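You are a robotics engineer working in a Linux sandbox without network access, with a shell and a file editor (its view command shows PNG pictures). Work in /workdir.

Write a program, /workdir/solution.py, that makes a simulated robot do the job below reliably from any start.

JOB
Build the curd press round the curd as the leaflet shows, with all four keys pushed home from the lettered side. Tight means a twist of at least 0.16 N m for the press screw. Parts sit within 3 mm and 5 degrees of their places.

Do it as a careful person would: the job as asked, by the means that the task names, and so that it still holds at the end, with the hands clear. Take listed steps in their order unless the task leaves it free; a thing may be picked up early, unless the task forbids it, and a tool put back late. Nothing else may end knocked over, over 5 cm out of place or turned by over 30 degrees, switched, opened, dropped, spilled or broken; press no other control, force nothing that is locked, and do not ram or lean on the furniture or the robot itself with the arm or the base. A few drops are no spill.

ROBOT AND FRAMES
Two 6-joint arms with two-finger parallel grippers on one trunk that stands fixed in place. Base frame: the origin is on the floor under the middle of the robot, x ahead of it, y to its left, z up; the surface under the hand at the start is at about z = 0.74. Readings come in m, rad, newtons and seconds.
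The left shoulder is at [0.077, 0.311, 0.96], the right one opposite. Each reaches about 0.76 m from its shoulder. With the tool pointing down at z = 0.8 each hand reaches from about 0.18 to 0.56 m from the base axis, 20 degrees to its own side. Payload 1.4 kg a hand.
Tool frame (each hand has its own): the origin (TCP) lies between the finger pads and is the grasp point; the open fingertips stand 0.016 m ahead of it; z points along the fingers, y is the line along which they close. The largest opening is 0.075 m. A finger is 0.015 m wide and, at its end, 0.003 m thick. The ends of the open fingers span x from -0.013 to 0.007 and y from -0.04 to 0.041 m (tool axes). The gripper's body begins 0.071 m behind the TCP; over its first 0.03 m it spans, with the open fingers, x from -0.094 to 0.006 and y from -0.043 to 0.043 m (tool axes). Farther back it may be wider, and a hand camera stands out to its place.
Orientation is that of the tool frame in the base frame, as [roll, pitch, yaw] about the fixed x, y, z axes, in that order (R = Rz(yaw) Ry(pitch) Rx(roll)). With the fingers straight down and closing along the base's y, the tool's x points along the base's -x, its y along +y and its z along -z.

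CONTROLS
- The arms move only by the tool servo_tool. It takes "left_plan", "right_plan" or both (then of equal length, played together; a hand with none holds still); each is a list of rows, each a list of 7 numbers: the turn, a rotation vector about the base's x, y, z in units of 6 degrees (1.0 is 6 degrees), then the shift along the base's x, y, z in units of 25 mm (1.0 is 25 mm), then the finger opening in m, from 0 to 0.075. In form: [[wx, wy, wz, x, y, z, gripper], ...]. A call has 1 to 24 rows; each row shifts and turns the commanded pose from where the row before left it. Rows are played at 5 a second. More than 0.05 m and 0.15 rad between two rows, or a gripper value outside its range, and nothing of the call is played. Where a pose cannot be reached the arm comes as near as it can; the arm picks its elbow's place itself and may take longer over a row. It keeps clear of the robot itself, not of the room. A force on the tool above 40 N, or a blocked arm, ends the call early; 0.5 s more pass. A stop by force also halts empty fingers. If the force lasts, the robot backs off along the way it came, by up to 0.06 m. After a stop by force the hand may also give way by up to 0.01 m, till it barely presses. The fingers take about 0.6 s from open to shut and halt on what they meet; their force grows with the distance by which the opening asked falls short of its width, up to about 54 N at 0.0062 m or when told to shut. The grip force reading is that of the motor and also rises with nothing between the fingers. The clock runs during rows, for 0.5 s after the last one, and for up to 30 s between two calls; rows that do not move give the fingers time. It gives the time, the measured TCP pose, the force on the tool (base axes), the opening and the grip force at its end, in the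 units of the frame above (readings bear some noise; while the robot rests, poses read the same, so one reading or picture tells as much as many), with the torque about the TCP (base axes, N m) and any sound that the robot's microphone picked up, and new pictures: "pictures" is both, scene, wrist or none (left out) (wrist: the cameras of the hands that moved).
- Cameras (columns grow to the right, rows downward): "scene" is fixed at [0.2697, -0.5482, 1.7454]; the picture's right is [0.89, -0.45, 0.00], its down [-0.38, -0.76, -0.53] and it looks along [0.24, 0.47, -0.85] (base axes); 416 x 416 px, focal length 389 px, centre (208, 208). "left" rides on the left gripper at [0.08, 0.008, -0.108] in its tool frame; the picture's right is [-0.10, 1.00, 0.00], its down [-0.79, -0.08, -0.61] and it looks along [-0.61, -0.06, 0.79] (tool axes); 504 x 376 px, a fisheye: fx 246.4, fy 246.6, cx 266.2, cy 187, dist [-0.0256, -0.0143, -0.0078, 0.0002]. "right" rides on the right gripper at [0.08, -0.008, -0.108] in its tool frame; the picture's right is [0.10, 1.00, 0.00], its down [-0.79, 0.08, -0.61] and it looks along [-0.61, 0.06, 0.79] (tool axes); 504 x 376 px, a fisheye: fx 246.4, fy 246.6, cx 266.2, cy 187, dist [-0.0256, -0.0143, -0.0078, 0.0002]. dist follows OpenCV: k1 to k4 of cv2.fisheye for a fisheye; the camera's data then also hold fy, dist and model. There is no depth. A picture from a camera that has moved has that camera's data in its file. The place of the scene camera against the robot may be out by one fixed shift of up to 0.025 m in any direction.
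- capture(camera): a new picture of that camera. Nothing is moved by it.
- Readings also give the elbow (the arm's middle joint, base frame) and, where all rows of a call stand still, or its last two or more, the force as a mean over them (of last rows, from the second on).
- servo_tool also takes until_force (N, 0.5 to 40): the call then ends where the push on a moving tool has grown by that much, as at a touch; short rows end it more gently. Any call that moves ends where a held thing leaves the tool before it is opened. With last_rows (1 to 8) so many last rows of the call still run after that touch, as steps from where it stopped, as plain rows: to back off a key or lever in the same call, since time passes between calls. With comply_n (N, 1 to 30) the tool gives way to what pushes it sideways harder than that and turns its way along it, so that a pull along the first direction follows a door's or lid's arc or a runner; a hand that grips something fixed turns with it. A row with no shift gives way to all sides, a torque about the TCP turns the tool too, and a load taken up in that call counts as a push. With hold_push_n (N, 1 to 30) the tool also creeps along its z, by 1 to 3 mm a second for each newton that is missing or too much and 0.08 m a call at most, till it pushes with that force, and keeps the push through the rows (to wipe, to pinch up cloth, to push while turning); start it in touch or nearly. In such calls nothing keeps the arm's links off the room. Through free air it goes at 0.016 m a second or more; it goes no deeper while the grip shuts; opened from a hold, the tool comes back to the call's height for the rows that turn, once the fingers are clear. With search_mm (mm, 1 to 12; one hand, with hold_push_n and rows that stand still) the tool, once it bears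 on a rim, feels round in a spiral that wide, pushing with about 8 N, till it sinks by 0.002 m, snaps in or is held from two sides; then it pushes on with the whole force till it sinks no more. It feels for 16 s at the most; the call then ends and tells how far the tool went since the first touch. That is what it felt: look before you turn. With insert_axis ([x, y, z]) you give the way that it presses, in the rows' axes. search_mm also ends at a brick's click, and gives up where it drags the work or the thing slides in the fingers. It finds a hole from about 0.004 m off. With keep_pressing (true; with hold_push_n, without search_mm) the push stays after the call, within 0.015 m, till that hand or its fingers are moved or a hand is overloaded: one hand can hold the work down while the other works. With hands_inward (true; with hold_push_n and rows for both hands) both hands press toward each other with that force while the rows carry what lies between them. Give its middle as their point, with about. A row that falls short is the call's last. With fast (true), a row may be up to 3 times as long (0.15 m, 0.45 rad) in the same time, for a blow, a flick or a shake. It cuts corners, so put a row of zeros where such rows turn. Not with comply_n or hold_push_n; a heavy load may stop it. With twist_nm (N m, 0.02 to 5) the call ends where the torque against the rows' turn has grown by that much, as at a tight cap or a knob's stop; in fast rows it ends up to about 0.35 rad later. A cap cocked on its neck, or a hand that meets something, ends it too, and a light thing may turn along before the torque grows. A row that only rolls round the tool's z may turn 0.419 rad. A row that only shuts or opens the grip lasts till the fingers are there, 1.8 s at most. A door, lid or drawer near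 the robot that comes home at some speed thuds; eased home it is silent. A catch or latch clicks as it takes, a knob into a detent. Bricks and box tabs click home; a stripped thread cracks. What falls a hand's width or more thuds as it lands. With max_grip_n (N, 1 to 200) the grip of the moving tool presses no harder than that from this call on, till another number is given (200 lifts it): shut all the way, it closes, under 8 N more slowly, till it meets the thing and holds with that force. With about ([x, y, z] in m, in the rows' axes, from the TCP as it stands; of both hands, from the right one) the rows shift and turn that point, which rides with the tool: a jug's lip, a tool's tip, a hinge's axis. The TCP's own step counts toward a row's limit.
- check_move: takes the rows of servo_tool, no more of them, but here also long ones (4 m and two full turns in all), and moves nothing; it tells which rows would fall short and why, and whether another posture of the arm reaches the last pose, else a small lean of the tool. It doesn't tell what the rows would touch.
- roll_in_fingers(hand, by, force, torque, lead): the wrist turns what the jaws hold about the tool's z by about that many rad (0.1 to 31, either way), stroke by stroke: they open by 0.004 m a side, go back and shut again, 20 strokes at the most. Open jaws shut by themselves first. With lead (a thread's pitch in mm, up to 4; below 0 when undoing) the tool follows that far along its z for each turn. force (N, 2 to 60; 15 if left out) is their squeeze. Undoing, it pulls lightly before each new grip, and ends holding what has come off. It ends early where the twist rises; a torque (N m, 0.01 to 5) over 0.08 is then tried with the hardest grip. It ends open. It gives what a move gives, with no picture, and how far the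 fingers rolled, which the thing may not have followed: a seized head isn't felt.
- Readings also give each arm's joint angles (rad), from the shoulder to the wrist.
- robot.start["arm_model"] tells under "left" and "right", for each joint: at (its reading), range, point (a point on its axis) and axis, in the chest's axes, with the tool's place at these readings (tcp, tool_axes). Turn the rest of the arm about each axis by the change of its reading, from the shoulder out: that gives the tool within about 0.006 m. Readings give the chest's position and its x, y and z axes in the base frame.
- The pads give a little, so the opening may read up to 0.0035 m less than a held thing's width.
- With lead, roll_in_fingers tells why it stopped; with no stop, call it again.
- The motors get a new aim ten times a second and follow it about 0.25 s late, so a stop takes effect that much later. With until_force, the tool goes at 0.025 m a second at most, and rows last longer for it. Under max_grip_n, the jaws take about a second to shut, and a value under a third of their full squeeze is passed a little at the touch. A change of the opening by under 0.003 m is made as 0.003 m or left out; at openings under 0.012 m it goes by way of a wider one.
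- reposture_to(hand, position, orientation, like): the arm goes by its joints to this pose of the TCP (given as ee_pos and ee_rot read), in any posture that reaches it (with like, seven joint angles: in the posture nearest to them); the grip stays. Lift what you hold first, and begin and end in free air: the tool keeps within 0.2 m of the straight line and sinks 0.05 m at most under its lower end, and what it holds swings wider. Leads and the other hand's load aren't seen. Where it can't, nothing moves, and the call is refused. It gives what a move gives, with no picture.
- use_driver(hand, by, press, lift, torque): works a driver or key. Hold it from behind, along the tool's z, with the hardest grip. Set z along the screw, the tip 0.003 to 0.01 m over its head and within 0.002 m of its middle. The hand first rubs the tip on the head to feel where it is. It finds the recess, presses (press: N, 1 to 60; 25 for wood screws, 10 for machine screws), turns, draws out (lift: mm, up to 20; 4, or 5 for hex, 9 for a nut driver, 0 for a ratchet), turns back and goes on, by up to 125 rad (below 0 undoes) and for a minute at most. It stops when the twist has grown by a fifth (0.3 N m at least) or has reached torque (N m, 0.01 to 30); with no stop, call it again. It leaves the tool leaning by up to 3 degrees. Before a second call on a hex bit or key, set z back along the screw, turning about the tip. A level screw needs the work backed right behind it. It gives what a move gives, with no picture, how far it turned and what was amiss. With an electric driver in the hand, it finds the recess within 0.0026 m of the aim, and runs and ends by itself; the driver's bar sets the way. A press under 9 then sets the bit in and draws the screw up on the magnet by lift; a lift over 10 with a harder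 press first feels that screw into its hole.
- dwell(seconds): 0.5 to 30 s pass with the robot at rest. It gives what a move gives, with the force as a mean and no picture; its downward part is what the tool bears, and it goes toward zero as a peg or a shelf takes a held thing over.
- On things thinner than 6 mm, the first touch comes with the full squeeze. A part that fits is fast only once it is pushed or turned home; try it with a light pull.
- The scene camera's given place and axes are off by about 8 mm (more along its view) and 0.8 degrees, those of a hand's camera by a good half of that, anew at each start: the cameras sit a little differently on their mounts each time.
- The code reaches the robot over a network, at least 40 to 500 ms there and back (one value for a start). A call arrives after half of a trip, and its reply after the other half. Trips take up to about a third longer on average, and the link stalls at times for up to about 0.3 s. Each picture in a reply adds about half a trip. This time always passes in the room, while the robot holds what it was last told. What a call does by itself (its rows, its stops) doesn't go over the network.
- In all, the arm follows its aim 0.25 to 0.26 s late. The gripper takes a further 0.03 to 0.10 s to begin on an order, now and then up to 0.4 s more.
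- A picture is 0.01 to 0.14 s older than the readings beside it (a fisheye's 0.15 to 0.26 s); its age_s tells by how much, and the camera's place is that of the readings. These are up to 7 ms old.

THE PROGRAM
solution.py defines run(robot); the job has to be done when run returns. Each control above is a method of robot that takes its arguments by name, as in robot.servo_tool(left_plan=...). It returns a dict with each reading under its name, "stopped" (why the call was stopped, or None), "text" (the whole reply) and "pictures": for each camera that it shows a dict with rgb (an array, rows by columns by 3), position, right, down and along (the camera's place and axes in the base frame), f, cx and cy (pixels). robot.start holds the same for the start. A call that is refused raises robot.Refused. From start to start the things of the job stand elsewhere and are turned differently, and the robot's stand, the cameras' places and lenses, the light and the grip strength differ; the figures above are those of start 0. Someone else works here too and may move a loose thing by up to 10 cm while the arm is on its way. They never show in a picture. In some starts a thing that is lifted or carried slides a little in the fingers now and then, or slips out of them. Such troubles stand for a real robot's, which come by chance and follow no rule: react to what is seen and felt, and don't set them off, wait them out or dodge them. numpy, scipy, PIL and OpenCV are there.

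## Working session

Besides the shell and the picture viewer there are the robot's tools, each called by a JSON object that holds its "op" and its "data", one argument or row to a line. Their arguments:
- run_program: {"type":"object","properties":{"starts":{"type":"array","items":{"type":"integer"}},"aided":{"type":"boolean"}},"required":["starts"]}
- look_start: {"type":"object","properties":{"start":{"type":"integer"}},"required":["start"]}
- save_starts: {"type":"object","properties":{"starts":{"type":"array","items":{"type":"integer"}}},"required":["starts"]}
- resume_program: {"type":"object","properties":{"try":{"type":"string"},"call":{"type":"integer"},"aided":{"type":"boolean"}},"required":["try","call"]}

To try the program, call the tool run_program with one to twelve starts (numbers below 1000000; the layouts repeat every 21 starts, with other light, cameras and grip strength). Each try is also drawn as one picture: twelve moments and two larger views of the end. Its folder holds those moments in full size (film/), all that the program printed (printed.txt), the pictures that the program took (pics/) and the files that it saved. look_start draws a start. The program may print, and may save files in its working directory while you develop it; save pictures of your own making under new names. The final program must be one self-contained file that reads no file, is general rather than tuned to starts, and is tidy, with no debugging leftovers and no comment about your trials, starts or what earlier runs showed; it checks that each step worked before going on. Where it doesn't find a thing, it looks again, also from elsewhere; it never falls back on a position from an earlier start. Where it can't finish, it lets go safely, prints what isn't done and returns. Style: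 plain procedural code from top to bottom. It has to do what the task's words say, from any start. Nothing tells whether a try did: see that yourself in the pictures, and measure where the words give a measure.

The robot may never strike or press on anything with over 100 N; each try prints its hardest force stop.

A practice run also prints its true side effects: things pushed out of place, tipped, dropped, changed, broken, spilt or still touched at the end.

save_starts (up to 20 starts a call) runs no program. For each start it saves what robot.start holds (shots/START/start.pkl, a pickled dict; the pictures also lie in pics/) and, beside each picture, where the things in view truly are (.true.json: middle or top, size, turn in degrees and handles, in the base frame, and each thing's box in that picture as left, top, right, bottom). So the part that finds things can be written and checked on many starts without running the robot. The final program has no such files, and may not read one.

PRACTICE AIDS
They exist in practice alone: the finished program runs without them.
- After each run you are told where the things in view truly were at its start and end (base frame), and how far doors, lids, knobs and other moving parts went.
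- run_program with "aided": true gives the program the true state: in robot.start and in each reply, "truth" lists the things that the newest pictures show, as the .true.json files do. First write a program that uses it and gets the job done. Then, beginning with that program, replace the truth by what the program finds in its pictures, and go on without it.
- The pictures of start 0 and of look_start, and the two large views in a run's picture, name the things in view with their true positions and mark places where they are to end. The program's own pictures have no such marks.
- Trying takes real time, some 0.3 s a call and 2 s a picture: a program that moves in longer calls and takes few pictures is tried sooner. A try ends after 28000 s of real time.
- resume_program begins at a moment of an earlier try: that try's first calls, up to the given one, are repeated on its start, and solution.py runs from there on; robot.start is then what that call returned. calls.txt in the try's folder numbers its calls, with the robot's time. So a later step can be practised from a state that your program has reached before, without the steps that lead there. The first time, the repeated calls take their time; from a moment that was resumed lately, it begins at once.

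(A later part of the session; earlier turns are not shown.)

```bash
cd /workdir && ls -la src dev && wc -l src/* && cat dev/mk.sh
```

```text
dev:
total 332
drwxr-xr-x  2 agent agent   4096 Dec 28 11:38 .
drwxr-xr-x 11 agent agent   4096 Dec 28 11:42 ..
-rw-r--r--  1 agent agent 143642 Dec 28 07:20 calib0.pkl
-rw-r--r--  1 agent agent   1539 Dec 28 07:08 calib0.py
-rw-r--r--  1 agent agent   2536 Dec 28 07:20 calib1.py
-rw-r--r--  1 agent agent   2502 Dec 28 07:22 calib2.py
-rw-r--r--  1 agent agent   1947 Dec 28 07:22 calib3.py
-rw-r--r--  1 agent agent   1190 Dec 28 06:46 cam.py
-rw-r--r--  1 agent agent    110 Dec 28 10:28 cfg.json
-rw-r--r--  1 agent agent    470 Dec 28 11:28 ck.py
-rw-r--r--  1 agent agent   1549 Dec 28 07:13 close0.py
-rw-r--r--  1 agent agent   1459 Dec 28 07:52 colours.py
-rw-r--r--  1 agent agent   2070 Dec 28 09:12 det.py
-rw-r--r--  1 agent agent   3919 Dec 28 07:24 exp1.py
-rw-r--r--  1 agent agent   1568 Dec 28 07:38 exp2.py
-rw-r--r--  1 agent agent   2021 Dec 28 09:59 exp3.py
-rw-r--r--  1 agent agent   1196 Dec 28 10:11 exp4.py
-rw-r--r--  1 agent agent   2608 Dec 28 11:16 exp5.py
-rw-r--r--  1 agent agent   2939 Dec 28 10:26 fake.py
-rw-r--r--  1 agent agent   2954 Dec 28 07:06 fingers.py
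-rw-r--r--  1 agent agent   7381 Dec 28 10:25 hook.py
-rw-r--r--  1 agent agent   2121 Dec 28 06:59 kin.py
-rw-r--r--  1 agent agent   1576 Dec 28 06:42 lib0.py
-rw-r--r--  1 agent agent   1235 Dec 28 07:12 m_base.py
-rw-r--r--  1 agent agent   3680 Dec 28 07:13 m_parts.py
-rwxr-xr-x  1 agent agent    204 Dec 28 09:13 mk.sh
-rw-r--r--  1 agent agent   6773 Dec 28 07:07 mounts.pkl
-rw-r--r--  1 agent agent    542 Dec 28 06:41 sheet.py
-rw-r--r--  1 agent agent    931 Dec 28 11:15 show.py
-rw-r--r--  1 agent agent   3804 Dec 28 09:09 study.py
-rw-r--r--  1 agent agent   3818 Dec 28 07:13 t.py
-rw-r--r--  1 agent agent   1751 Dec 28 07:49 truth.py
-rw-r--r--  1 agent agent    196 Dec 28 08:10 x1.py
-rw-r--r--  1 agent agent   1029 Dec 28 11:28 x10.py
-rw-r--r--  1 agent agent   1785 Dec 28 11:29 x11.py
-rw-r--r--  1 agent agent    501 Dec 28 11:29 x12.py
-rw-r--r--  1 agent agent    283 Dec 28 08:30 x2.py
-rw-r--r--  1 agent agent    715 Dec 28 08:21 x3.py
-rw-r--r--  1 agent agent    842 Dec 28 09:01 x4.py
-rw-r--r--  1 agent agent    384 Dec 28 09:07 x5.py
-rw-r--r--  1 agent agent   1142 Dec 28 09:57 x6.py
-rw-r--r--  1 agent agent    566 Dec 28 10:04 x7.py
-rw-r--r--  1 agent agent    420 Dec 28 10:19 x8.py
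-rw-r--r--  1 agent agent   1410 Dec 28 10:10 x9.py
-rw-r--r--  1 agent agent    892 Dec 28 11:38 y1.py
-rw-r--r--  1 agent agent    547 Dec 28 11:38 y2.py

src:
total 140
drwxr-xr-x  2 agent agent  4096 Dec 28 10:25 .
drwxr-xr-x 11 agent agent  4096 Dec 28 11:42 ..
-rw-r--r--  1 agent agent  5980 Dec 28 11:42 a_geom.py
-rw-r--r--  1 agent agent  5298 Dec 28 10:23 b_shapes.py
-rw-r--r--  1 agent agent  4018 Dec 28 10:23 c_parts.py
-rw-r--r--  1 agent agent 11204 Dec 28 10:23 d_vision.py
-rw-r--r--  1 agent agent  1361 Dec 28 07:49 e_hand.py
-rw-r--r--  1 agent agent  9768 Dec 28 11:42 f_state.py
-rw-r--r--  1 agent agent 15533 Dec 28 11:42 g_find.py
-rw-r--r--  1 agent agent  6668 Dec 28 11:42 h_room.py
-rw-r--r--  1 agent agent 13244 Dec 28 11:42 i_grasp.py
-rw-r--r--  1 agent agent 10063 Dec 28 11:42 j_move.py
-rw-r--r--  1 agent agent 12987 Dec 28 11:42 k_skills.py
-rw-r--r--  1 agent agent  4274 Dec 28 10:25 l_screw.py
-rw-r--r--  1 agent agent  6590 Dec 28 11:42 m_job.py
   184 src/a_geom.py
   109 src/b_shapes.py
    64 src/c_parts.py
   223 src/d_vision.py
    25 src/e_hand.py
   220 src/f_state.py
   294 src/g_find.py
   129 src/h_room.py
   238 src/i_grasp.py
   220 src/j_move.py
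   287 src/k_skills.py
    93 src/l_screw.py
   130 src/m_job.py
  2216 total
#!/bin/bash
# dev/mk.sh [final]
cd /workdir
if [ "$1" = final ]; then cat src/*.py > solution.py; else cat src/*.py dev/hook.py $1 > solution.py; fi
python3 -m py_compile solution.py && wc -l solution.py
```

```bash
cd /workdir && cat src/a_geom.py src/b_shapes.py src/c_parts.py
```

```text
"""Builds the curd press of the leaflet round the curd.

Every part is found by fitting its edges in the pictures of the hand cameras. One Kalman filter holds
the poses of the parts and the errors of the arms, so that each part is put in its place relative to
what it has to fit into. Poses are 4 x 4 matrices, in m and rad.
"""
import itertools
from types import SimpleNamespace

import cv2
import numpy as np
from scipy.optimize import linprog
from scipy.spatial.transform import Rotation

cv2.setNumThreads(1)

MM = 0.001
DEG = np.pi / 180
TABLE = 0.74
TRAY = 0.75
WIDE = 0.075
HANDS = ("left", "right")
SIDE = {"left": 1, "right": -1}
BOTH = (-1, 1)
X, Y, Z = np.eye(3)
DOWN = np.diag([-1.0, 1.0, -1.0])

job = SimpleNamespace()


class Trouble(Exception):
    """A step that did not work."""


# ---------------------------------------------------------------- poses (one, or arrays of them)

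def round_axis(axis, angle):
    R = np.zeros(np.shape(angle) + (3, 3))
    i, j = (axis + 1) % 3, (axis + 2) % 3
    R[..., axis, axis] = 1
    R[..., i, i] = R[..., j, j] = np.cos(angle)
    R[..., j, i] = np.sin(angle)
    R[..., i, j] = -R[..., j, i]
    return R


def rx(angle):
    return round_axis(0, angle)


def ry(angle):
    return round_axis(1, angle)


def rz(angle):
    return round_axis(2, angle)


def turn(vector):
    return Rotation.from_rotvec(vector).as_matrix()


def turn_of(R):
    return Rotation.from_matrix(R).as_rotvec()


def frame(p=(0, 0, 0), R=np.eye(3)):
    T = np.zeros(np.broadcast_shapes(np.shape(p)[:-1], np.shape(R)[:-2]) + (4, 4))
    T[..., :3, :3], T[..., :3, 3], T[..., 3, 3] = R, p, 1
    return T


def inv(T):
    R = np.swapaxes(T[..., :3, :3], -1, -2)
    return frame(-(R @ T[..., :3, 3:])[..., 0], R)


def carry(T, points):
    points = np.asarray(points, float)
    return points @ np.swapaxes(T[..., :3, :3], -1, -2) + (T[..., :3, 3] if points.ndim == 1 else T[..., None, :3, 3])


def shifted(T, by):
    return frame(T[..., :3, 3] + by, T[..., :3, :3])


def nudged(T, six):
    """T turned about its own origin by the first three of six and shifted by the rest, in the outer axes."""
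    return frame(T[..., :3, 3] + six[..., 3:], turn(six[..., :3]) @ T[..., :3, :3])


def gap(A, B):
    """The nudge that takes A to B."""
    return np.concatenate([turn_of(B[..., :3, :3] @ np.swapaxes(A[..., :3, :3], -1, -2)), B[..., :3, 3] - A[..., :3, 3]], -1)


def between(A, B, count):
    return nudged(A, np.linspace(0, 1, count)[:, None] * gap(A, B))


def pivot(point, vector):
    """The motion that turns by a rotation vector about a point."""
    return frame(point, turn(vector)) @ frame(-np.asarray(point, float))


def yaw_of(T):
    return np.arctan2(T[1, 0], T[0, 0])


def wrap(angle, period=2 * np.pi):
    return (angle + period / 2) % period - period / 2


def norm(v):
    return np.linalg.norm(v, axis=-1)


def unit(v):
    return v / (norm(v)[..., None] + 1e-12)


def aim(yaw, lean=0.0, roll=0.0):
    """Tool orientation, from degrees: fingers down, leaning by lean toward the direction yaw, then rolled."""
    return rz(yaw * DEG) @ ry(-lean * DEG) @ rz(roll * DEG) @ DOWN


# ---------------------------------------------------------------- the arms' kinematics

JOINT_LOW = np.array([-2.58, -1.53, 0.24, -1.536, 0.035, -2.059])
JOINT_HIGH = np.array([3.01, 2.05, 3.05, 1.536, 3.107, 2.059])
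JOINT_FLEX = np.array([0.13, 0.13, 0.13, 0.067, 0.067, 0.067])
JOINT_STIFFNESS = np.array([80, 80, 80, 10, 10, 10]) / (1 + JOINT_FLEX)
JOINT_BACKLASH = np.array([1.6, 0, 0, 0, 0.5, 0]) * 1e-3
JOINT_STICKING = np.array([4.2, 6.0, 1.8, 2.1, 4.9, 3.0]) * 1e-3
UPPER_ARM = np.array([0, 0, 0.264])
FOREARM = np.array([0.245, 0, 0.06])
WRIST = 0.074
WRIST_TO_TCP = np.array([0.044, 0, 0.1663])


def chain(side, q):
    """The joints' axes and points on them, and the tool's pose, all from the shoulder."""
    R = rz(-side * q[..., 0])
    p = 0.02 * R[..., 0]
    axes, points = [-side * R[..., 2]], [0 * p]
    for angle, link in ((q[..., 1], UPPER_ARM), (q[..., 2] - np.pi / 2, FOREARM), (q[..., 3] - np.pi / 2, -WRIST * Z)):
        axes.append(R[..., 1])
        points.append(p)
        R = R @ ry(angle)
        p = p + R @ link
    axes.append(side * R[..., 0])
    R = R @ rx(side * (q[..., 4] - np.pi / 2))
    axes.append(side * R[..., 2])
    R = R @ rz(side * q[..., 5]) @ DOWN
    return np.stack(axes, -2), np.stack(points + [p, p], -2), frame(p + R @ WRIST_TO_TCP, R)


def joints_for(side, T):
    """Joint angles for a tool pose given from the shoulder; NaN where the arm is too short."""
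    w = T[..., :3, 3] - T[..., :3, :3] @ WRIST_TO_TCP
    heading = np.arctan2(w[..., 1], w[..., 0])
    M = rz(-heading) @ T[..., :3, :3] @ DOWN
    pitch = np.arctan2(M[..., 0, 2], M[..., 2, 2])
    x, z = np.hypot(w[..., 0], w[..., 1]) - 0.02 + WRIST * np.sin(pitch), w[..., 2] + WRIST * np.cos(pitch)
    a, b = norm(UPPER_ARM), norm(FOREARM)
    cosine = (x * x + z * z - a * a - b * b) / (2 * a * b)
    bend = np.arccos(np.where(np.abs(cosine) < 1, cosine, np.nan))
    lift = np.arctan2(x, z) - np.arctan2(b * np.sin(bend), a + b * cosine)
    elbow = bend + np.arctan2(FOREARM[2], FOREARM[0])
    return np.stack([-side * heading, lift, elbow, pitch - lift - elbow + np.pi,
                     np.pi / 2 - side * np.arcsin(np.clip(M[..., 1, 2], -1, 1)), side * np.arctan2(M[..., 1, 0], M[..., 1, 1])], -1)


def leeway(q):
    """How far the nearest joint is from its limit, or the arm from being stretched; below 0 out of reach."""
    free = np.minimum(np.minimum(q - JOINT_LOW, JOINT_HIGH - q).min(-1), 0.5 * (q[..., 2] - 0.4))
    return np.nan_to_num(np.minimum(free, 1.25 - np.abs(q[..., 4] - np.pi / 2)), nan=-1.0)


def nominal_mount(side):
    along = unit(np.array([-0.61, -0.061 * side, 0.79]))
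    right = np.array([-0.1 * side, 1, 0])
    right = unit(right - along * (right @ along))
    return frame([0.08, 0.008 * side, -0.108], np.column_stack([right, np.cross(along, right), along]))


# ---------------------------------------------------------------- shapes of the parts (sizes in mm)

def block(length, width, bottom, top, x=0.0, y=0.0):
    return np.array([[x - length / 2, y - width / 2, bottom], [x + length / 2, y + width / 2, top]]) * MM


def merged_boxes(full, grid):
    """Few boxes that together cover the filled cells of a grid."""
    left, boxes = full.copy(), []
    while left.any():
        low = np.argwhere(left)[0]
        high = low + 1
        for axis in range(3):
            while high[axis] < full.shape[axis]:
                high[axis] += 1
                if not full[tuple(map(slice, low, high))].all():
                    high[axis] -= 1
                    break
        left[tuple(map(slice, low, high))] = False
        boxes.append([[grid[a][low[a]] for a in range(3)], [grid[a][high[a]] for a in range(3)]])
    return np.array(boxes)


def shape(blocks, holes=(), rounds=(), lines=(), skip=(), step=2.0, fillet=0.0):
    """Edge points and solid boxes of a part made of blocks less holes, plus upright cylinders.

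    rounds are (x, y, radius, bottom, top); one with bottom == top is only a circle. lines are further
    edges, and no edges are kept inside the blocks of skip. A single block may have its edges rounded by fillet.
    """
    points, tangents, weights, boxes = [], [], [], []

    def add_line(a, b, weight):
        n = max(1, round(norm(b - a) / (step * MM)))
        points.extend(a + (b - a) * (np.arange(n)[:, None] + 0.5) / n)
        tangents.extend([(b - a) / n] * n)
        weights.extend([weight] * n)

    if len(blocks):
        grid = [np.unique(np.round([b[:, a] for b in (*blocks, *holes)], 6)) for a in range(3)]
        middles = np.stack(np.meshgrid(*[(g[1:] + g[:-1]) / 2 for g in grid], indexing="ij"), -1)
        full = inside(middles, blocks) & ~inside(middles, holes)
        boxes = list(merged_boxes(full, grid))
        for axis in range(3):
            order = [axis, (axis + 1) % 3, (axis + 2) % 3]
            cells = np.pad(full.transpose(order), ((0, 0), (1, 1), (1, 1))).astype(int)
            around = cells[:, 1:, 1:] + cells[:, :-1, 1:] + cells[:, 1:, :-1] + cells[:, :-1, :-1]
            for count, weight in ((1, 1.0), (3, 0.3)):
                change = np.diff(np.pad(around == count, ((1, 1), (0, 0), (0, 0))).astype(int), axis=0)
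                starts, ends = (np.argwhere(change.transpose(1, 2, 0) == c) for c in (1, -1))
                for (j, k, first), (_, _, last) in zip(starts, ends):
                    a, b = np.zeros((2, 3))
                    a[order] = grid[axis][first], grid[order[1]][j], grid[order[2]][k]
                    b[order] = grid[axis][last], grid[order[1]][j], grid[order[2]][k]
                    add_line(a, b, weight)
    for a, b in lines:
        add_line(np.array(a) * MM, np.array(b) * MM, 1.0)
    tubes = []
    for x, y, radius, bottom, top in rounds:
        n = max(16, round(2 * np.pi * radius / step))
        ring = np.column_stack([np.cos(np.arange(n) * 2 * np.pi / n), np.sin(np.arange(n) * 2 * np.pi / n), np.zeros(n)])
        for z, weight in {bottom: 0.5, top: 1.0}.items():
            points.extend((ring * radius + [x, y, z]) * MM)
            tangents.extend(np.cross(Z, ring) * radius * MM * 2 * np.pi / n)
            weights.extend([weight] * n)
        if top > bottom:
            tubes.append(np.array([x, y, radius, bottom, top]) * MM)
            boxes += [block(2 * radius * np.cos(a), 2 * radius * np.sin(a), bottom, top, x, y) for a in np.array([15, 45, 75]) * DEG]
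    points, boxes = np.array(points), np.array(boxes)
    keep = ~inside(points, skip)
    return SimpleNamespace(points=points[keep], tangents=np.array(tangents)[keep], weights=np.array(weights)[keep],
                           boxes=boxes, tubes=tubes, low=boxes[:, 0].min(0), high=boxes[:, 1].max(0),
                           skin=skin_of(boxes, 2.5 * step * MM), fillet=fillet * MM)


def corners_of(boxes):
    return np.array([list(itertools.product(*box.T)) for box in boxes])


def middle_of(form):
    return (form.low + form.high) / 2


def laden(form, loads):
    """A shape together with others that stand square on it."""
    parts = [(form, np.eye(4))] + loads
    return SimpleNamespace(**{
        **vars(form), "points": np.vstack([carry(T, part.points) for part, T in parts]),
        "tangents": np.vstack([part.tangents @ T[:3, :3].T for part, T in parts]), "weights": np.concatenate([part.weights for part, _ in parts]),
        "boxes": np.sort(np.concatenate([carry(T, part.boxes) for part, T in parts]), 1)})


def skin_of(boxes, step):
    """Points spread over the outer faces of boxes."""
    points = []
    for (low, high), axis, end in itertools.product(boxes, range(3), range(2)):
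        ticks = [a + (b - a) * (np.arange(n) + 0.5) / n for a, b, n in zip(low, high, np.ceil((high - low) / step).astype(int))]
        ticks[axis] = [high[axis] + 0.05 * MM if end else low[axis] - 0.05 * MM]
        points.extend(itertools.product(*ticks))
    points = np.array(points)
    return points[~inside(points, boxes)]


def inside(points, boxes):
    result = np.zeros(points.shape[:-1], bool)
    for low, high in boxes:
        result |= ((points >= low - 1e-7) & (points <= high + 1e-7)).all(-1)
    return result
def key_shape(shank):
    """A key along y, from the shoulder of its head; the tip is tapered."""
    taper = [((4 * a, shank - 5, 4 * b), (2.2 * a, shank, 2.2 * b)) for a in BOTH for b in BOTH]
    return shape([block(16, 22, -8, 8, y=-11), block(8, shank - 5, -4, 4, y=(shank - 5) / 2), block(4.4, 5, -2.2, 2.2, y=shank - 2.5)],
                 lines=taper, skip=[block(9, 4.9, -5, 5, y=shank - 5 + 2.45)])


def square(size, z):
    return [((a * size / 2, b * size / 2, z), (-b * size / 2, a * size / 2, z)) for a in BOTH for b in BOTH]


BASE = shape([block(270, 130, -40, 0)],
             [block(26.6, 26.6, -32, 1, x=100 * s) for s in BOTH] + [block(140.6, 14.4, -12, 1, y=37.4 * s) for s in BOTH]
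             + [block(89, 62, -3, 1)] + [block(9, 110, -23.2, -14.2, x=100 * s, y=-20) for s in BOTH], step=4)
PLATE = shape([block(88, 57, 0, 11)], [block(3, 70, 8, 12, x=12.1 * (i - 2.5)) for i in range(6)])
PLATE.weights[(np.abs(PLATE.points[:, :2]) < np.array([43, 28]) * MM).all(1)] *= 0.3
CURD = shape([block(84, 54, 0, 40)], skip=[block(9, 9, z - 4.5, z + 4.5, 42 * a, 27 * b) for a in BOTH for b in BOTH for z in (0, 40)], fillet=4)
SIDE_BOARD = shape([block(140, 14, 0, 74)], [block(10.8, 10, -1, 75, x=50 * s, y=7) for s in BOTH])
END_BOARD = shape([block(10, 70, 0, 62)])
FOLLOWER = shape([block(88, 59, 0, 10)], rounds=[(0, 0, 16, 10, 31), (0, 0, 9.3, 31, 31)])
PAD = shape([], rounds=[(0, 0, 9, 0, 19)])
UPRIGHT = shape([block(26, 26, 0, 132.5), block(18, 18, 132.5, 174), block(12, 12, 174, 178)],
                [block(9, 40, z - 4.5, z + 4.5) for z in (13, 159.5)], skip=[block(20, 20, 173.9, 177.9)])
LONG_KEY = key_shape(88)
SHORT_KEY = key_shape(42)
BEAM = shape([block(250, 40, 0, 22)], [block(19, 19, -1, 23, x=100 * s) for s in BOTH], [(0, 0, 7.9, 22, 22)], square(22, 22), step=3)
SCREW = shape([block(55.5, 13, 46, 64)], rounds=[(0, 0, 7, 0, 38), (0, 0, 11.5, 38, 46)])
HOLDER = shape([], rounds=[(0, 0, 14, 0, 20), (0, 0, 7.8, 20, 20)])
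TRAYS = {"left": shape([block(276.6, 291.3, -10, 0)], step=5), "right": shape([block(283, 288.6, -10, 0)], step=5)}
CLEATS = {"left": [block(26, 32, 0, 12, x, y) for x in (56.3, 111.3) for y in (65, -90.5)],
          "right": [block(6, 22, 0, 4, x, y) for x, y in ((-32, 114.6), (-32, 64.6), (-76, 14.6), (-76, -35.4))]}

FLAT = np.eye(3)
ON_SIDE = rx(90 * DEG)
ALONG_X = rz(-90 * DEG)


def kind(form, colour, *rests):
    """rests: the ways a part may lie, each as its orientation, the heights of its outlines in mm and its period in degrees."""
    return SimpleNamespace(form=form, colour=colour, rests=rests)


KINDS = {
    "left tray": kind(TRAYS["left"], "pale", (rz(-30 * DEG), [5], 60)),
    "right tray": kind(TRAYS["right"], "pale", (rz(-30 * DEG), [5], 60)),
    "base": kind(BASE, "oak", (FLAT, [40], 180)),
    "beam": kind(BEAM, "walnut", (FLAT, [21], 180)),
    "long key": kind(LONG_KEY, "red", (FLAT, [11], 360)),
    "short key": kind(SHORT_KEY, "blue", (FLAT, [11], 360)),
    "curd": kind(CURD, "white", (FLAT, [39], 180)),
    "plate": kind(PLATE, "walnut", (FLAT, [7.9], 180)),
    "side board": kind(SIDE_BOARD, "oak", (FLAT, [73], 360)),
    "end board": kind(END_BOARD, "walnut", (FLAT, [61], 180)),
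    "upright": kind(UPRIGHT, "oak", (ON_SIDE @ rz(90 * DEG), [21], 360)),
    "follower": kind(FOLLOWER, "oak", (FLAT, [9, 30], 180)),
    "holder": kind(HOLDER, "oak", (FLAT, [19], 1)),
    "screw": kind(SCREW, "black", (ON_SIDE, [11], 360), (FLAT, [62], 180)),
    "pad": kind(PAD, "brass", (FLAT, [18], 1), (ON_SIDE, [9], 180))}

# The racks and rests of the trays: what each is made for, where (mm) and how turned.
RACKS = {
    "left": [(name, (x, y, 0), R) for name, y, R in (("side board", 65, ALONG_X), ("end board", -90.5, FLAT)) for x in (56.3, 111.3)],
    "right": [("long key", (-108, y, 8), ALONG_X) for y in (114.6, 64.6)] + [("short key", (-108, y, 8), ALONG_X) for y in (14.6, -35.4)]
    + [("upright", (x, 124.4, 13), ON_SIDE @ rz(90 * DEG)) for x in (0, 52)] + [("holder", (-87.4, -98.8, 0), FLAT)]}
```

```bash
cd /workdir && cat src/d_vision.py src/e_hand.py src/f_state.py
```

```text
# ---------------------------------------------------------------- pictures

MIX = np.array([[0.35, 0.45, 0.2], [0.9, -0.9, 0], [0.3, 0.3, -0.6]], np.float32)


def bulge(view, angle):
    k, square = view.dist, np.minimum(angle, 1.3) ** 2
    return 1 + square * (k[0] + square * (k[1] + square * (k[2] + square * k[3])))


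def pixels(view, points):
    """Where points, given in the camera's frame, lie in the picture."""
    x, y, z = points[..., 0], points[..., 1], points[..., 2]
    r = np.hypot(x, y) + 1e-12
    angle = np.arctan2(r, z)
    scale = angle * bulge(view, angle) / r
    return np.stack([x * scale, y * scale], -1) * view.focal + view.centre


def rays(view, uv):
    """Unit directions, in the camera's frame, of places in the picture."""
    xy = (np.asarray(uv, float) - view.centre) / view.focal
    r = np.hypot(xy[..., 0], xy[..., 1]) + 1e-12
    angle = r
    for _ in range(6):
        angle = r / bulge(view, angle)
    return np.concatenate([xy * (np.sin(angle) / r)[..., None], np.cos(angle)[..., None]], -1)


def sample(image, uv):
    uv = np.asarray(uv, np.float32)
    flat = uv.reshape(-1, 2)
    padded = np.zeros((len(flat) // 256 + 1, 256, 2), np.float32)
    padded.reshape(-1, 2)[:len(flat)] = flat
    values = cv2.remap(image, padded, None, cv2.INTER_LINEAR)
    return values.reshape(-1, *image.shape[2:])[:len(flat)].reshape(*uv.shape[:-1], *image.shape[2:])


def make_view(picture):
    """A picture with its camera's data and its gradients of brightness and colour."""
    rgb = np.asarray(picture["rgb"], np.float32)
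    axes = np.column_stack([picture["right"], picture["down"], picture["along"]])
    view = SimpleNamespace(
        rgb=np.asarray(picture["rgb"], np.uint8), dist=picture.get("dist"),
        focal=np.array([picture["f"], picture.get("fy", picture["f"])]), centre=np.array([picture["cx"], picture["cy"]]) - 0.5,
        pose=frame(picture["position"], Rotation.from_matrix(axes).as_matrix()))
    soft = cv2.GaussianBlur(rgb, (0, 0), 0.7)
    channels = cv2.transform(soft, MIX)
    level = cv2.GaussianBlur(channels[..., 0], (0, 0), 2.0)[..., None] + 40
    du, dv = (cv2.resize(cv2.Scharr(channels, -1, *order, scale=1 / 32) / level, None, fx=2, fy=2, interpolation=cv2.INTER_CUBIC)
              for order in ((1, 0), (0, 1)))
    view.slopes = cv2.merge([cv2.transform(product, np.ones((1, 3))) for product in (du * du, du * dv, dv * dv)])
    view.clear = np.zeros(rgb.shape[:2], np.uint8)
    view.clear[3:-3, 3:-3] = 1
    v, u = np.indices(rgb.shape[:2])
    view.clear[np.hypot(u - view.centre[0], v - view.centre[1]) > 250] = 0
    return view


def is_clear(view, uv):
    return sample(view.clear, uv) > 0


def edge_strength(view, uv, normals):
    """How sharply the picture changes across the normals at uv, less its change along the edge."""
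    uu, mixed, vv = np.moveaxis(sample(view.slopes, 2 * uv + 0.5), -1, 0)
    nu, nv = normals[..., 0].astype(np.float32), normals[..., 1].astype(np.float32)
    across = uu * nu ** 2 + mixed * (2 * nu * nv) + vv * nv ** 2
    return np.sqrt(np.maximum(3 * across - 2 * (uu + vv), 0))


# ---------------------------------------------------------------- fitting a shape to a picture

EDGE_FLOOR = 0.025


def hidden_by(boxes, eye, points, margin):
    """Which points the boxes, grown by margin, hide from the eye (or each from its own eye); all in one frame."""
    steps = (1 / (points - eye + 1e-12)).astype(np.float32).T
    low, high = ((side[..., None] - np.atleast_2d(eye).T).astype(np.float32) for side in (boxes[:, 0] - margin, boxes[:, 1] + margin))
    enter, leave = 0.0, 1.0
    for axis in range(3):
        a, b = low[:, axis] * steps[axis], high[:, axis] * steps[axis]
        enter, leave = np.maximum(enter, np.minimum(a, b)), np.minimum(leave, np.maximum(a, b))
    return (enter < leave).any(0)


def rounded(form, eye, points, tangents, weights):
    """Where the edges of a block show to the eye if they are rounded off."""
    outward = np.sign(points - middle_of(form)) * (tangents == 0)
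    core = points - form.fillet * outward
    rim = unit(np.cross(tangents, core - eye))
    rim *= np.sign((rim * outward).sum(1))[:, None]
    contour = (rim * outward >= -0.1).all(1)
    return core + form.fillet * np.where(contour[:, None], rim, unit(outward)), tangents, weights * np.where(contour, 1, 0.15)


def outline(view, form, T, others=(), margin=1.0 * MM):
    """The edge points of form at T that view can see: points and tangents in form's frame, and weights."""
    eye = carry(inv(T), view.pose[:3, 3])
    points, tangents, weights = [form.points], [form.tangents], [form.weights]
    for x, y, radius, bottom, top in form.tubes:
        bearing = np.arctan2(eye[1] - y, eye[0] - x)
        spread = np.arccos(min(1.0, radius / np.hypot(eye[0] - x, eye[1] - y)))
        n = max(2, round((top - bottom) / (2 * MM)))
        for a in (bearing - spread, bearing + spread):
            points.append([[x + radius * np.cos(a), y + radius * np.sin(a), bottom + (top - bottom) * (i + 0.5) / n] for i in range(n)])
            tangents.append([Z * (top - bottom) / n] * n)
            weights.append(np.ones(n))
    points, tangents, weights = (np.concatenate(a) for a in (points, tangents, weights))
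    seen = np.flatnonzero(is_clear(view, pixels(view, carry(inv(view.pose) @ T, points))))
    seen = seen[~hidden_by(form.boxes, eye, points[seen], -0.1 * MM)]
    for other, place in others:
        into = inv(place) @ T
        bounds = np.array([[other.low, other.high]])
        near = seen[hidden_by(bounds, carry(into, eye), carry(into, points[seen]), margin)]
        if len(near):
            seen = np.setdiff1d(seen, near[hidden_by(other.boxes, carry(into, eye), carry(into, points[near]), margin)])
    edges = points[seen], tangents[seen], weights[seen]
    return rounded(form, eye, *edges) if form.fillet else edges


def drawn(view, T, points, tangents):
    """Pixels, unit normals and lengths in pixels of edge pieces."""
    into = inv(view.pose) @ T
    uv = pixels(view, carry(into, points))
    along = pixels(view, carry(into, points + tangents * 0.1)) - uv
    length = np.hypot(along[:, 0], along[:, 1]) + 1e-9
    return uv, np.column_stack([-along[:, 1], along[:, 0]]) / length[:, None], length * 10


def edge_peaks(view, uv, normals, reach):
    """Offsets and merits of the picture's edges along each normal, within reach pixels."""
    step = 0.5 if reach < 5 else 1.0
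    offsets = np.arange(-reach - step, reach + 1.5 * step, step)
    offsets = offsets.astype(np.float32)
    places = np.stack([uv[:, a, None].astype(np.float32) + offsets * normals[:, a, None].astype(np.float32) for a in (0, 1)], -1)
    s = edge_strength(view, places, normals[:, None])
    before, middle, after = s[:, :-2], s[:, 1:-1], s[:, 2:]
    peak = (middle > before) & (middle >= after) & is_clear(view, places[:, 1:-1])
    fine = np.clip((before - after) / np.minimum(2 * (before - 2 * middle + after), -1e-9), -0.5, 0.5)
    return offsets[1:-1] + fine * step, peak * middle ** 2 / (middle ** 2 + EDGE_FLOOR ** 2) * np.sqrt(0.3 + np.minimum(middle / 0.15, 0.7))


def jacobian(view, T, points, normals):
    """How far each edge point moves along its normal for a nudge of T."""
    arms = points @ T[:3, :3].T
    seen = carry(inv(view.pose), arms + T[:3, 3])
    uv = pixels(view, seen)
    pull = np.column_stack([((pixels(view, seen + 1e-5 * axis) - uv) * normals).sum(1) for axis in view.pose[:3, :3]]) / 1e-5
    return np.column_stack([np.cross(arms, pull), pull])


def firmness(turns, shifts, axes=None):
    """The information matrix of a pose known within turns (degrees) and shifts (mm) along the axes."""
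    R = np.kron(np.eye(2), np.eye(3) if axes is None else axes[:3, :3])
    return R @ np.diag(np.r_[np.ones(3) * turns * DEG, np.ones(3) * shifts * MM] ** -2) @ R.T


def match(view, form, T, others=()):
    """The share of the visible outline that lies on edges of the picture, and its length in pixels."""
    points, tangents, weights = outline(view, form, T, others)
    if len(points) < 4:
        return 0.0, 0.0
    uv, normals, length = drawn(view, T, points, tangents)
    offsets, merit = edge_peaks(view, uv, normals, 2)
    weights = weights * length
    return float((merit * np.exp(-offsets ** 2 / 2)).max(1) @ weights / weights.sum()), float(weights.sum())


def fit(view, form, T, known, others=(), blurs=(4, 2.5, 1.5, 1.0, 0.7), prior=None):
    """Move form from T till its outline lies on the picture's edges; known tells how firm the prior pose is."""
    prior = T if prior is None else prior
    info = known
    for blur in blurs:
        points, tangents, weights = outline(view, form, T, others)
        if len(points) < 6:
            break
        uv, normals, length = drawn(view, T, points, tangents)
        offsets, merit = edge_peaks(view, uv, normals, int(np.ceil(2.5 * blur)))
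        J = jacobian(view, T, points, normals)
        weights = weights * np.minimum(length, 4) / 8
        off, move = gap(prior, T), np.zeros(6)
        for _ in range(5):
            rest = offsets - (J @ move).astype(np.float32)[:, None]
            share = merit * np.exp(-np.minimum(rest ** 2 / (2 * blur ** 2), 30))
            share /= share.sum(1, keepdims=True) + 0.15
            w = weights / max(0.4, 0.5 * blur) ** 2
            info = known + J.T @ (J * (w * share.sum(1))[:, None])
            move = np.linalg.solve(info, J.T @ (w * (share * offsets).sum(1)) - known @ off)
        T = nudged(T, move)
    score, length = match(view, form, T, others)
    off = gap(prior, T)
    return SimpleNamespace(pose=T, score=score, length=length, info=info, strain=float(off @ known @ off))


def slides(view, form, T, reach, others=(), count=3):
    """The few shifts of form across the line of sight, within reach pixels, that best match the picture."""
    points, tangents, weights = outline(view, form, T, others)
    if len(points) < 6:
        return [T]
    some = slice(None, None, max(1, len(points) // 150))
    uv, normals, length = drawn(view, T, points[some], tangents[some])
    steps = np.arange(-reach, reach + 1, 1.5)
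    grid = np.stack(np.meshgrid(steps, steps), -1)
    places = uv.astype(np.float32) + grid[:, :, None].astype(np.float32)
    s = edge_strength(view, places, normals)
    merit = np.where(is_clear(view, places), s / (s + 2 * EDGE_FLOOR), 0.2) @ (weights[some] * length)
    merit = merit.astype(np.float32)
    peaks = np.argwhere(merit >= cv2.dilate(merit, np.ones((3, 3))))
    peaks = sorted(peaks, key=lambda p: -merit[tuple(p)])[:count]
    middle = carry(inv(view.pose) @ T, points.mean(0))
    at = pixels(view, middle)
    return [shifted(T, view.pose[:3, :3] @ (rays(view, at + grid[tuple(p)]) * norm(middle) - middle)) for p in peaks]


def locate(view, form, T, known, others=(), reach=12):
    """fit, begun at several places round T; the best of them."""
    blurs = (3, 2, 1.5) if reach < 20 else (6, 4.5, 3, 2, 1.5)
    fits = [fit(view, form, start, known, others, blurs, T) for start in slides(view, form, T, reach, others)]
    return fit(view, form, max(fits, key=lambda f: f.score - 0.004 * f.strain).pose, known, others, (1.0, 0.7), T)


# ---------------------------------------------------------------- the gripper in its own camera

FINGER_OUTLINES = np.array([
    [[-48, 1.0, -41], [-40.9, 1.7, -26.2], [-6.3, 0.1, 14.2], [7.5, 0.2, 16.3], [7.8, 2.0, 15.5], [8.0, 6.3, -12.7], [8.7, 23.2, -54.2], [8.3, 23.7, -62]],
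    [[-46.7, 1.9, -32.4], [-28, 1.0, -10.3], [-9.7, 0.0, 11.8], [7.5, 0.2, 16.3], [7.8, 2.0, 15.5], [8.1, 6.7, -12.9], [8.1, 22.3, -50.1], [5.1, 24.4, -64.8]]])


def finger_outlines(arm):
    """The two fingers' outlines, as their camera sees them, in mm in the tool's frame."""
    return [(line + [0, arm.width / MM / 2, 0]) * [1, s * arm.side, 1] for line, s in zip(FINGER_OUTLINES, BOTH)]


def mask_gripper(view, arm):
    def trace(line):
        points = np.concatenate([np.linspace(a, b, 5) for a, b in zip(line, line[1:])])
        return np.round(pixels(view, carry(inv(arm.camera.local), points * MM))).astype(np.int32)

    covered = np.zeros_like(view.clear)
    for line in finger_outlines(arm):
        cv2.fillPoly(covered, [trace(np.vstack([line, line[-1] - 15 * Z, line[0] - 15 * Z]))], 1)
    rail = trace(np.array([[6, y, -62] for y in (-200, -50, 0, 50, 200)]))
    cv2.fillPoly(covered, [np.vstack([rail, [[600, 500], [-100, 500]]]).astype(np.int32)], 1)
    view.clear[cv2.dilate(covered, cv2.getStructuringElement(cv2.MORPH_ELLIPSE, (7, 7))) > 0] = 0


# ---------------------------------------------------------------- what is known: a tree of poses and their joint covariance

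SKEW = 1.5 * DEG
WOBBLE = 0.35 * DEG


class Node(SimpleNamespace):
    """A pose in the tree; it equals only itself."""
    __eq__, __hash__ = object.__eq__, object.__hash__


def spread(turns, shifts, axes=np.eye(3)):
    """The covariance of a pose known within turns (degrees) and shifts (mm) along the axes."""
    R = np.kron(np.eye(2), axes[:3, :3])
    return R @ np.diag(np.r_[np.ones(3) * turns * DEG, np.ones(3) * shifts * MM] ** 2) @ R.T


def add_node(parent, local, covariance, **more):
    first = len(job.covariance)
    job.covariance = np.pad(job.covariance, (0, len(covariance)))
    job.covariance[first:, first:] = covariance
    job.nodes.append(Node(parent=parent, local=local, slot=slice(first, len(job.covariance)), errors=None, **more))
    return job.nodes[-1]


def add_arm(name):
    """An arm hangs on a shoulder and carries a camera; each of its joints reads off by a fixed and a changing angle."""
    side = SIDE[name]
    shoulder = add_node(None, frame([0.06, 0.3 * side, 0.96], rx(0.3 * DEG * side) @ ry(-0.7 * DEG)), spread(0.5, 3))
    arm = add_node(shoulder, None, np.diag(np.repeat([SKEW, WOBBLE], 6) ** 2), name=name, side=side, held=None, view=None,
                   command=None, opening=WIDE, read=np.zeros(6), play=np.zeros(6))
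    arm.errors = np.zeros(12)
    arm.camera = add_node(arm, nominal_mount(side), spread(0.5, 4.5))
    return arm


def attach(thing, parent, local, covariance):
    """Forget all that was known of where a thing is, and put it anew on a parent (None: the room)."""
    job.covariance[thing.slot] = job.covariance[:, thing.slot] = 0
    job.covariance[thing.slot, thing.slot] = covariance
    thing.parent, thing.local = parent, local


def loosen(thing, covariance):
    job.covariance[thing.slot, thing.slot] += covariance


def true_joints(arm, q):
    return q + arm.errors[:6] + arm.errors[6:]


def pose_of(node):
    if node is None:
        return np.eye(4)
    return pose_of(node.parent) @ (node.local if node.errors is None else chain(node.side, true_joints(node, node.q))[2])


def lever(offset):
    """What a nudge of a rigid body amounts to at a point that lies off its origin."""
    M = np.eye(6)
    M[3:, :3] = np.cross(np.eye(3), offset).T
    return M


def joint_jacobian(side, q):
    axes, points, T = chain(side, q)
    return np.swapaxes(np.concatenate([axes, np.cross(axes, T[..., None, :3, 3] - points)], -1), -1, -2)


def sensitivity(node, point):
    """How each unknown nudges a node, taken at a point that rides with it."""
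    J = np.zeros((6, len(job.covariance)))
    while node is not None:
        own = lever(point - pose_of(node)[:3, 3]) @ np.kron(np.eye(2), pose_of(node.parent)[:3, :3])
        J[:, node.slot] = own if node.errors is None else np.tile(own @ joint_jacobian(node.side, true_joints(node, node.q)), 2)
        node = node.parent
    return J


def relation(node, other, point=None):
    """The sensitivity and the covariance of a node's pose relative to another."""
    point = pose_of(node)[:3, 3] if point is None else point
    H = sensitivity(node, point) - sensitivity(other, point)
    return H, H @ job.covariance @ H.T


def learn(H, before, off, after):
    """Take in that a relation, known within before, has turned out to be off by off, within after."""
    gain = job.covariance @ H.T @ np.linalg.inv(before)
    job.covariance -= gain @ (before - after) @ gain.T
    job.covariance = (job.covariance + job.covariance.T) / 2
    change = gain @ off
    for node in job.nodes:
        if node.errors is not None:
            node.errors = node.errors + change[node.slot]
        elif node.local is not None:
            node.local = nudged(node.local, change[node.slot])


def age_wobble(arm):
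    """What was learnt of the changing part of an arm's errors fades as its posture changes."""
    keep = np.exp(-0.5 * (norm(arm.q - arm.q_seen) / 0.8) ** 2 - 0.008 * (norm(arm.q - arm.q_seen) > 0.002))
    rows = np.arange(arm.slot.start + 6, arm.slot.stop)
    arm.errors[6:] *= keep
    job.covariance[rows] *= keep
    job.covariance[:, rows] *= keep
    job.covariance[rows, rows] += (1 - keep ** 2) * WOBBLE ** 2
    arm.q_seen = arm.q


def take_readings(reply):
    """The joints' angles are what the motors read, less backlash and flexing. An arm without a command is commanded to where it is."""
    for arm in job.arms:
        tool = frame(reply[arm.name + "_ee_pos"], Rotation.from_euler("xyz", reply[arm.name + "_ee_rot"]).as_matrix())
        read = joints_for(arm.side, shifted(tool, -np.array([0.06, 0.3 * arm.side, 0.96])))
        if np.isnan(read).any():
            read = np.delete(reply[arm.name + "_joint angles"], 2)
        if arm.command is None:
            arm.command, arm.slack = read, np.zeros(6)
        arm.play = np.where(np.abs(read - arm.read) < 0.01, np.clip(arm.play + (read - arm.read) / 0.001, -1, 1), arm.slack)
        arm.read, arm.q = read, read - arm.play * JOINT_BACKLASH - (arm.command - read) * JOINT_FLEX
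        arm.width = reply[arm.name + "_gripper_width"]


# ---------------------------------------------------------------- seeing things

def take_view(arm, picture):
    age_wobble(arm)
    arm.view = make_view(picture)
    other = other_arm(arm)
    arm.view.camera, arm.view.screens = arm.camera, arm_solids(other, other.q, other.width)
    mask_gripper(arm.view, arm)


def edges_only(points, tangents, weights):
    return SimpleNamespace(points=points, tangents=tangents, weights=weights, boxes=np.zeros((0, 2, 3)), tubes=[], fillet=0)


def find_camera(arm, picture):
    """Learn how the camera sits on the gripper from the outline of the fingers."""
    fingers = shape([block(1, 1, -200, -199)], lines=[pair for line in finger_outlines(arm) for pair in zip(line, line[1:])])
    view, tool = make_view(picture), pose_of(arm)
    view.pose = pose_of(arm.camera)
    H, before = relation(arm, arm.camera)
    before += spread(0.4, [0.3, 0.3, 0.6], tool)
    found = locate(view, fingers, tool, np.linalg.inv(before), reach=24)
    learn(H, before, gap(tool, found.pose), np.linalg.inv(found.info))


def is_known(node):
    return node is None or node in job.arms or (node.local is not None and is_known(node.parent))


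def known_things():
    return [thing for thing in job.things if is_known(thing)]


def in_the_way(thing, view):
    """The other things, with their poses, that may hide a part of this one."""
    points = carry(pose_of(thing), thing.form.points[::max(1, len(thing.form.points) // 80)])
    others = [(other.form, pose_of(other)) for other in known_things() if other is not thing] + view.screens
    return [(form, T) for form, T in others
            if hidden_by(np.array([[form.low, form.high]]), carry(inv(T), view.pose[:3, 3]), carry(inv(T), points), 8 * MM).any()]


def expectation(view, thing, point):
    """The relation of a thing to a camera, with what no picture can tell added to its covariance."""
    H, covariance = relation(thing, view.camera, point)
    sight = point - view.pose[:3, 3]
    covariance += spread(0.15, 0.1 + 0.7 * norm(sight))
    covariance[3:, 3:] += np.outer(sight, sight) * 0.003 ** 2
    return H, covariance


def doubt_in_pixels(view, covariance, T, point):
    """How far a point that rides with a pose may be from where it is expected in a picture."""
    sight = point - view.pose[:3, 3]
    across = (np.eye(3) - np.outer(unit(sight), unit(sight))) @ lever(point - T[:3, 3])[3:]
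    return np.sqrt(np.linalg.eigvalsh(across @ covariance @ across.T)[-1]) / norm(sight) * view.focal[0]


def get_bearings(view):
    """Learn roughly where a camera is from all the things at rest that it sees, taken as one."""
    view.pose = pose_of(view.camera)
    seen = []
    for thing in known_things():
        T = pose_of(thing)
        if thing.parent not in job.arms and is_clear(view, pixels(view, carry(inv(view.pose) @ T, thing.form.points[::5]))).any():
            points, tangents, weights = outline(view, thing.form, T, in_the_way(thing, view))
            seen.append((weights @ drawn(view, T, points, tangents)[2], thing, carry(T, points), tangents @ T[:3, :3].T, weights))
    if sum(item[0] for item in seen) < 150:
        return
    anchor = max(seen, key=lambda item: item[0])[1]
    points, tangents, weights = (np.concatenate([item[i] for item in seen]) for i in (2, 3, 4))
    T, thin = frame(points.mean(0)), len(points) // 700 + 1
    H, before = expectation(view, anchor, T[:3, 3])
    doubt = doubt_in_pixels(view, before, T, T[:3, 3])
    if doubt > 1.5:
        scene = edges_only(points[::thin] - T[:3, 3], tangents[::thin] * thin, weights[::thin])
        found = locate(view, scene, T, np.linalg.inv(before), reach=min(30, 6 + 3 * doubt))
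        if found.score > 0.3:
            seen_to = np.linalg.inv(np.linalg.inv(found.info - np.linalg.inv(before) + firmness(30, 300)) + spread(0.3, 0.8))
            after = np.linalg.inv(np.linalg.inv(before) + seen_to)
            learn(H, before, gap(T, found.pose), after)


def sighting(view, thing):
    """Fit a thing in a picture, near where it is believed to be."""
    view.pose, T = pose_of(view.camera), pose_of(thing)
    H, before = expectation(view, thing, T[:3, 3])
    doubt = doubt_in_pixels(view, before, T, carry(T, middle_of(thing.form)))
    others = in_the_way(thing, view)
    if doubt > 2:
        found = locate(view, thing.form, T, np.linalg.inv(before), others, min(30, 3 + 2 * doubt))
    else:
        found = fit(view, thing.form, T, np.linalg.inv(before), others, (3, 2, 1.5, 1.0, 0.7))
    found.lesson = H, before, gap(T, found.pose), np.linalg.inv(found.info)
    return found
```

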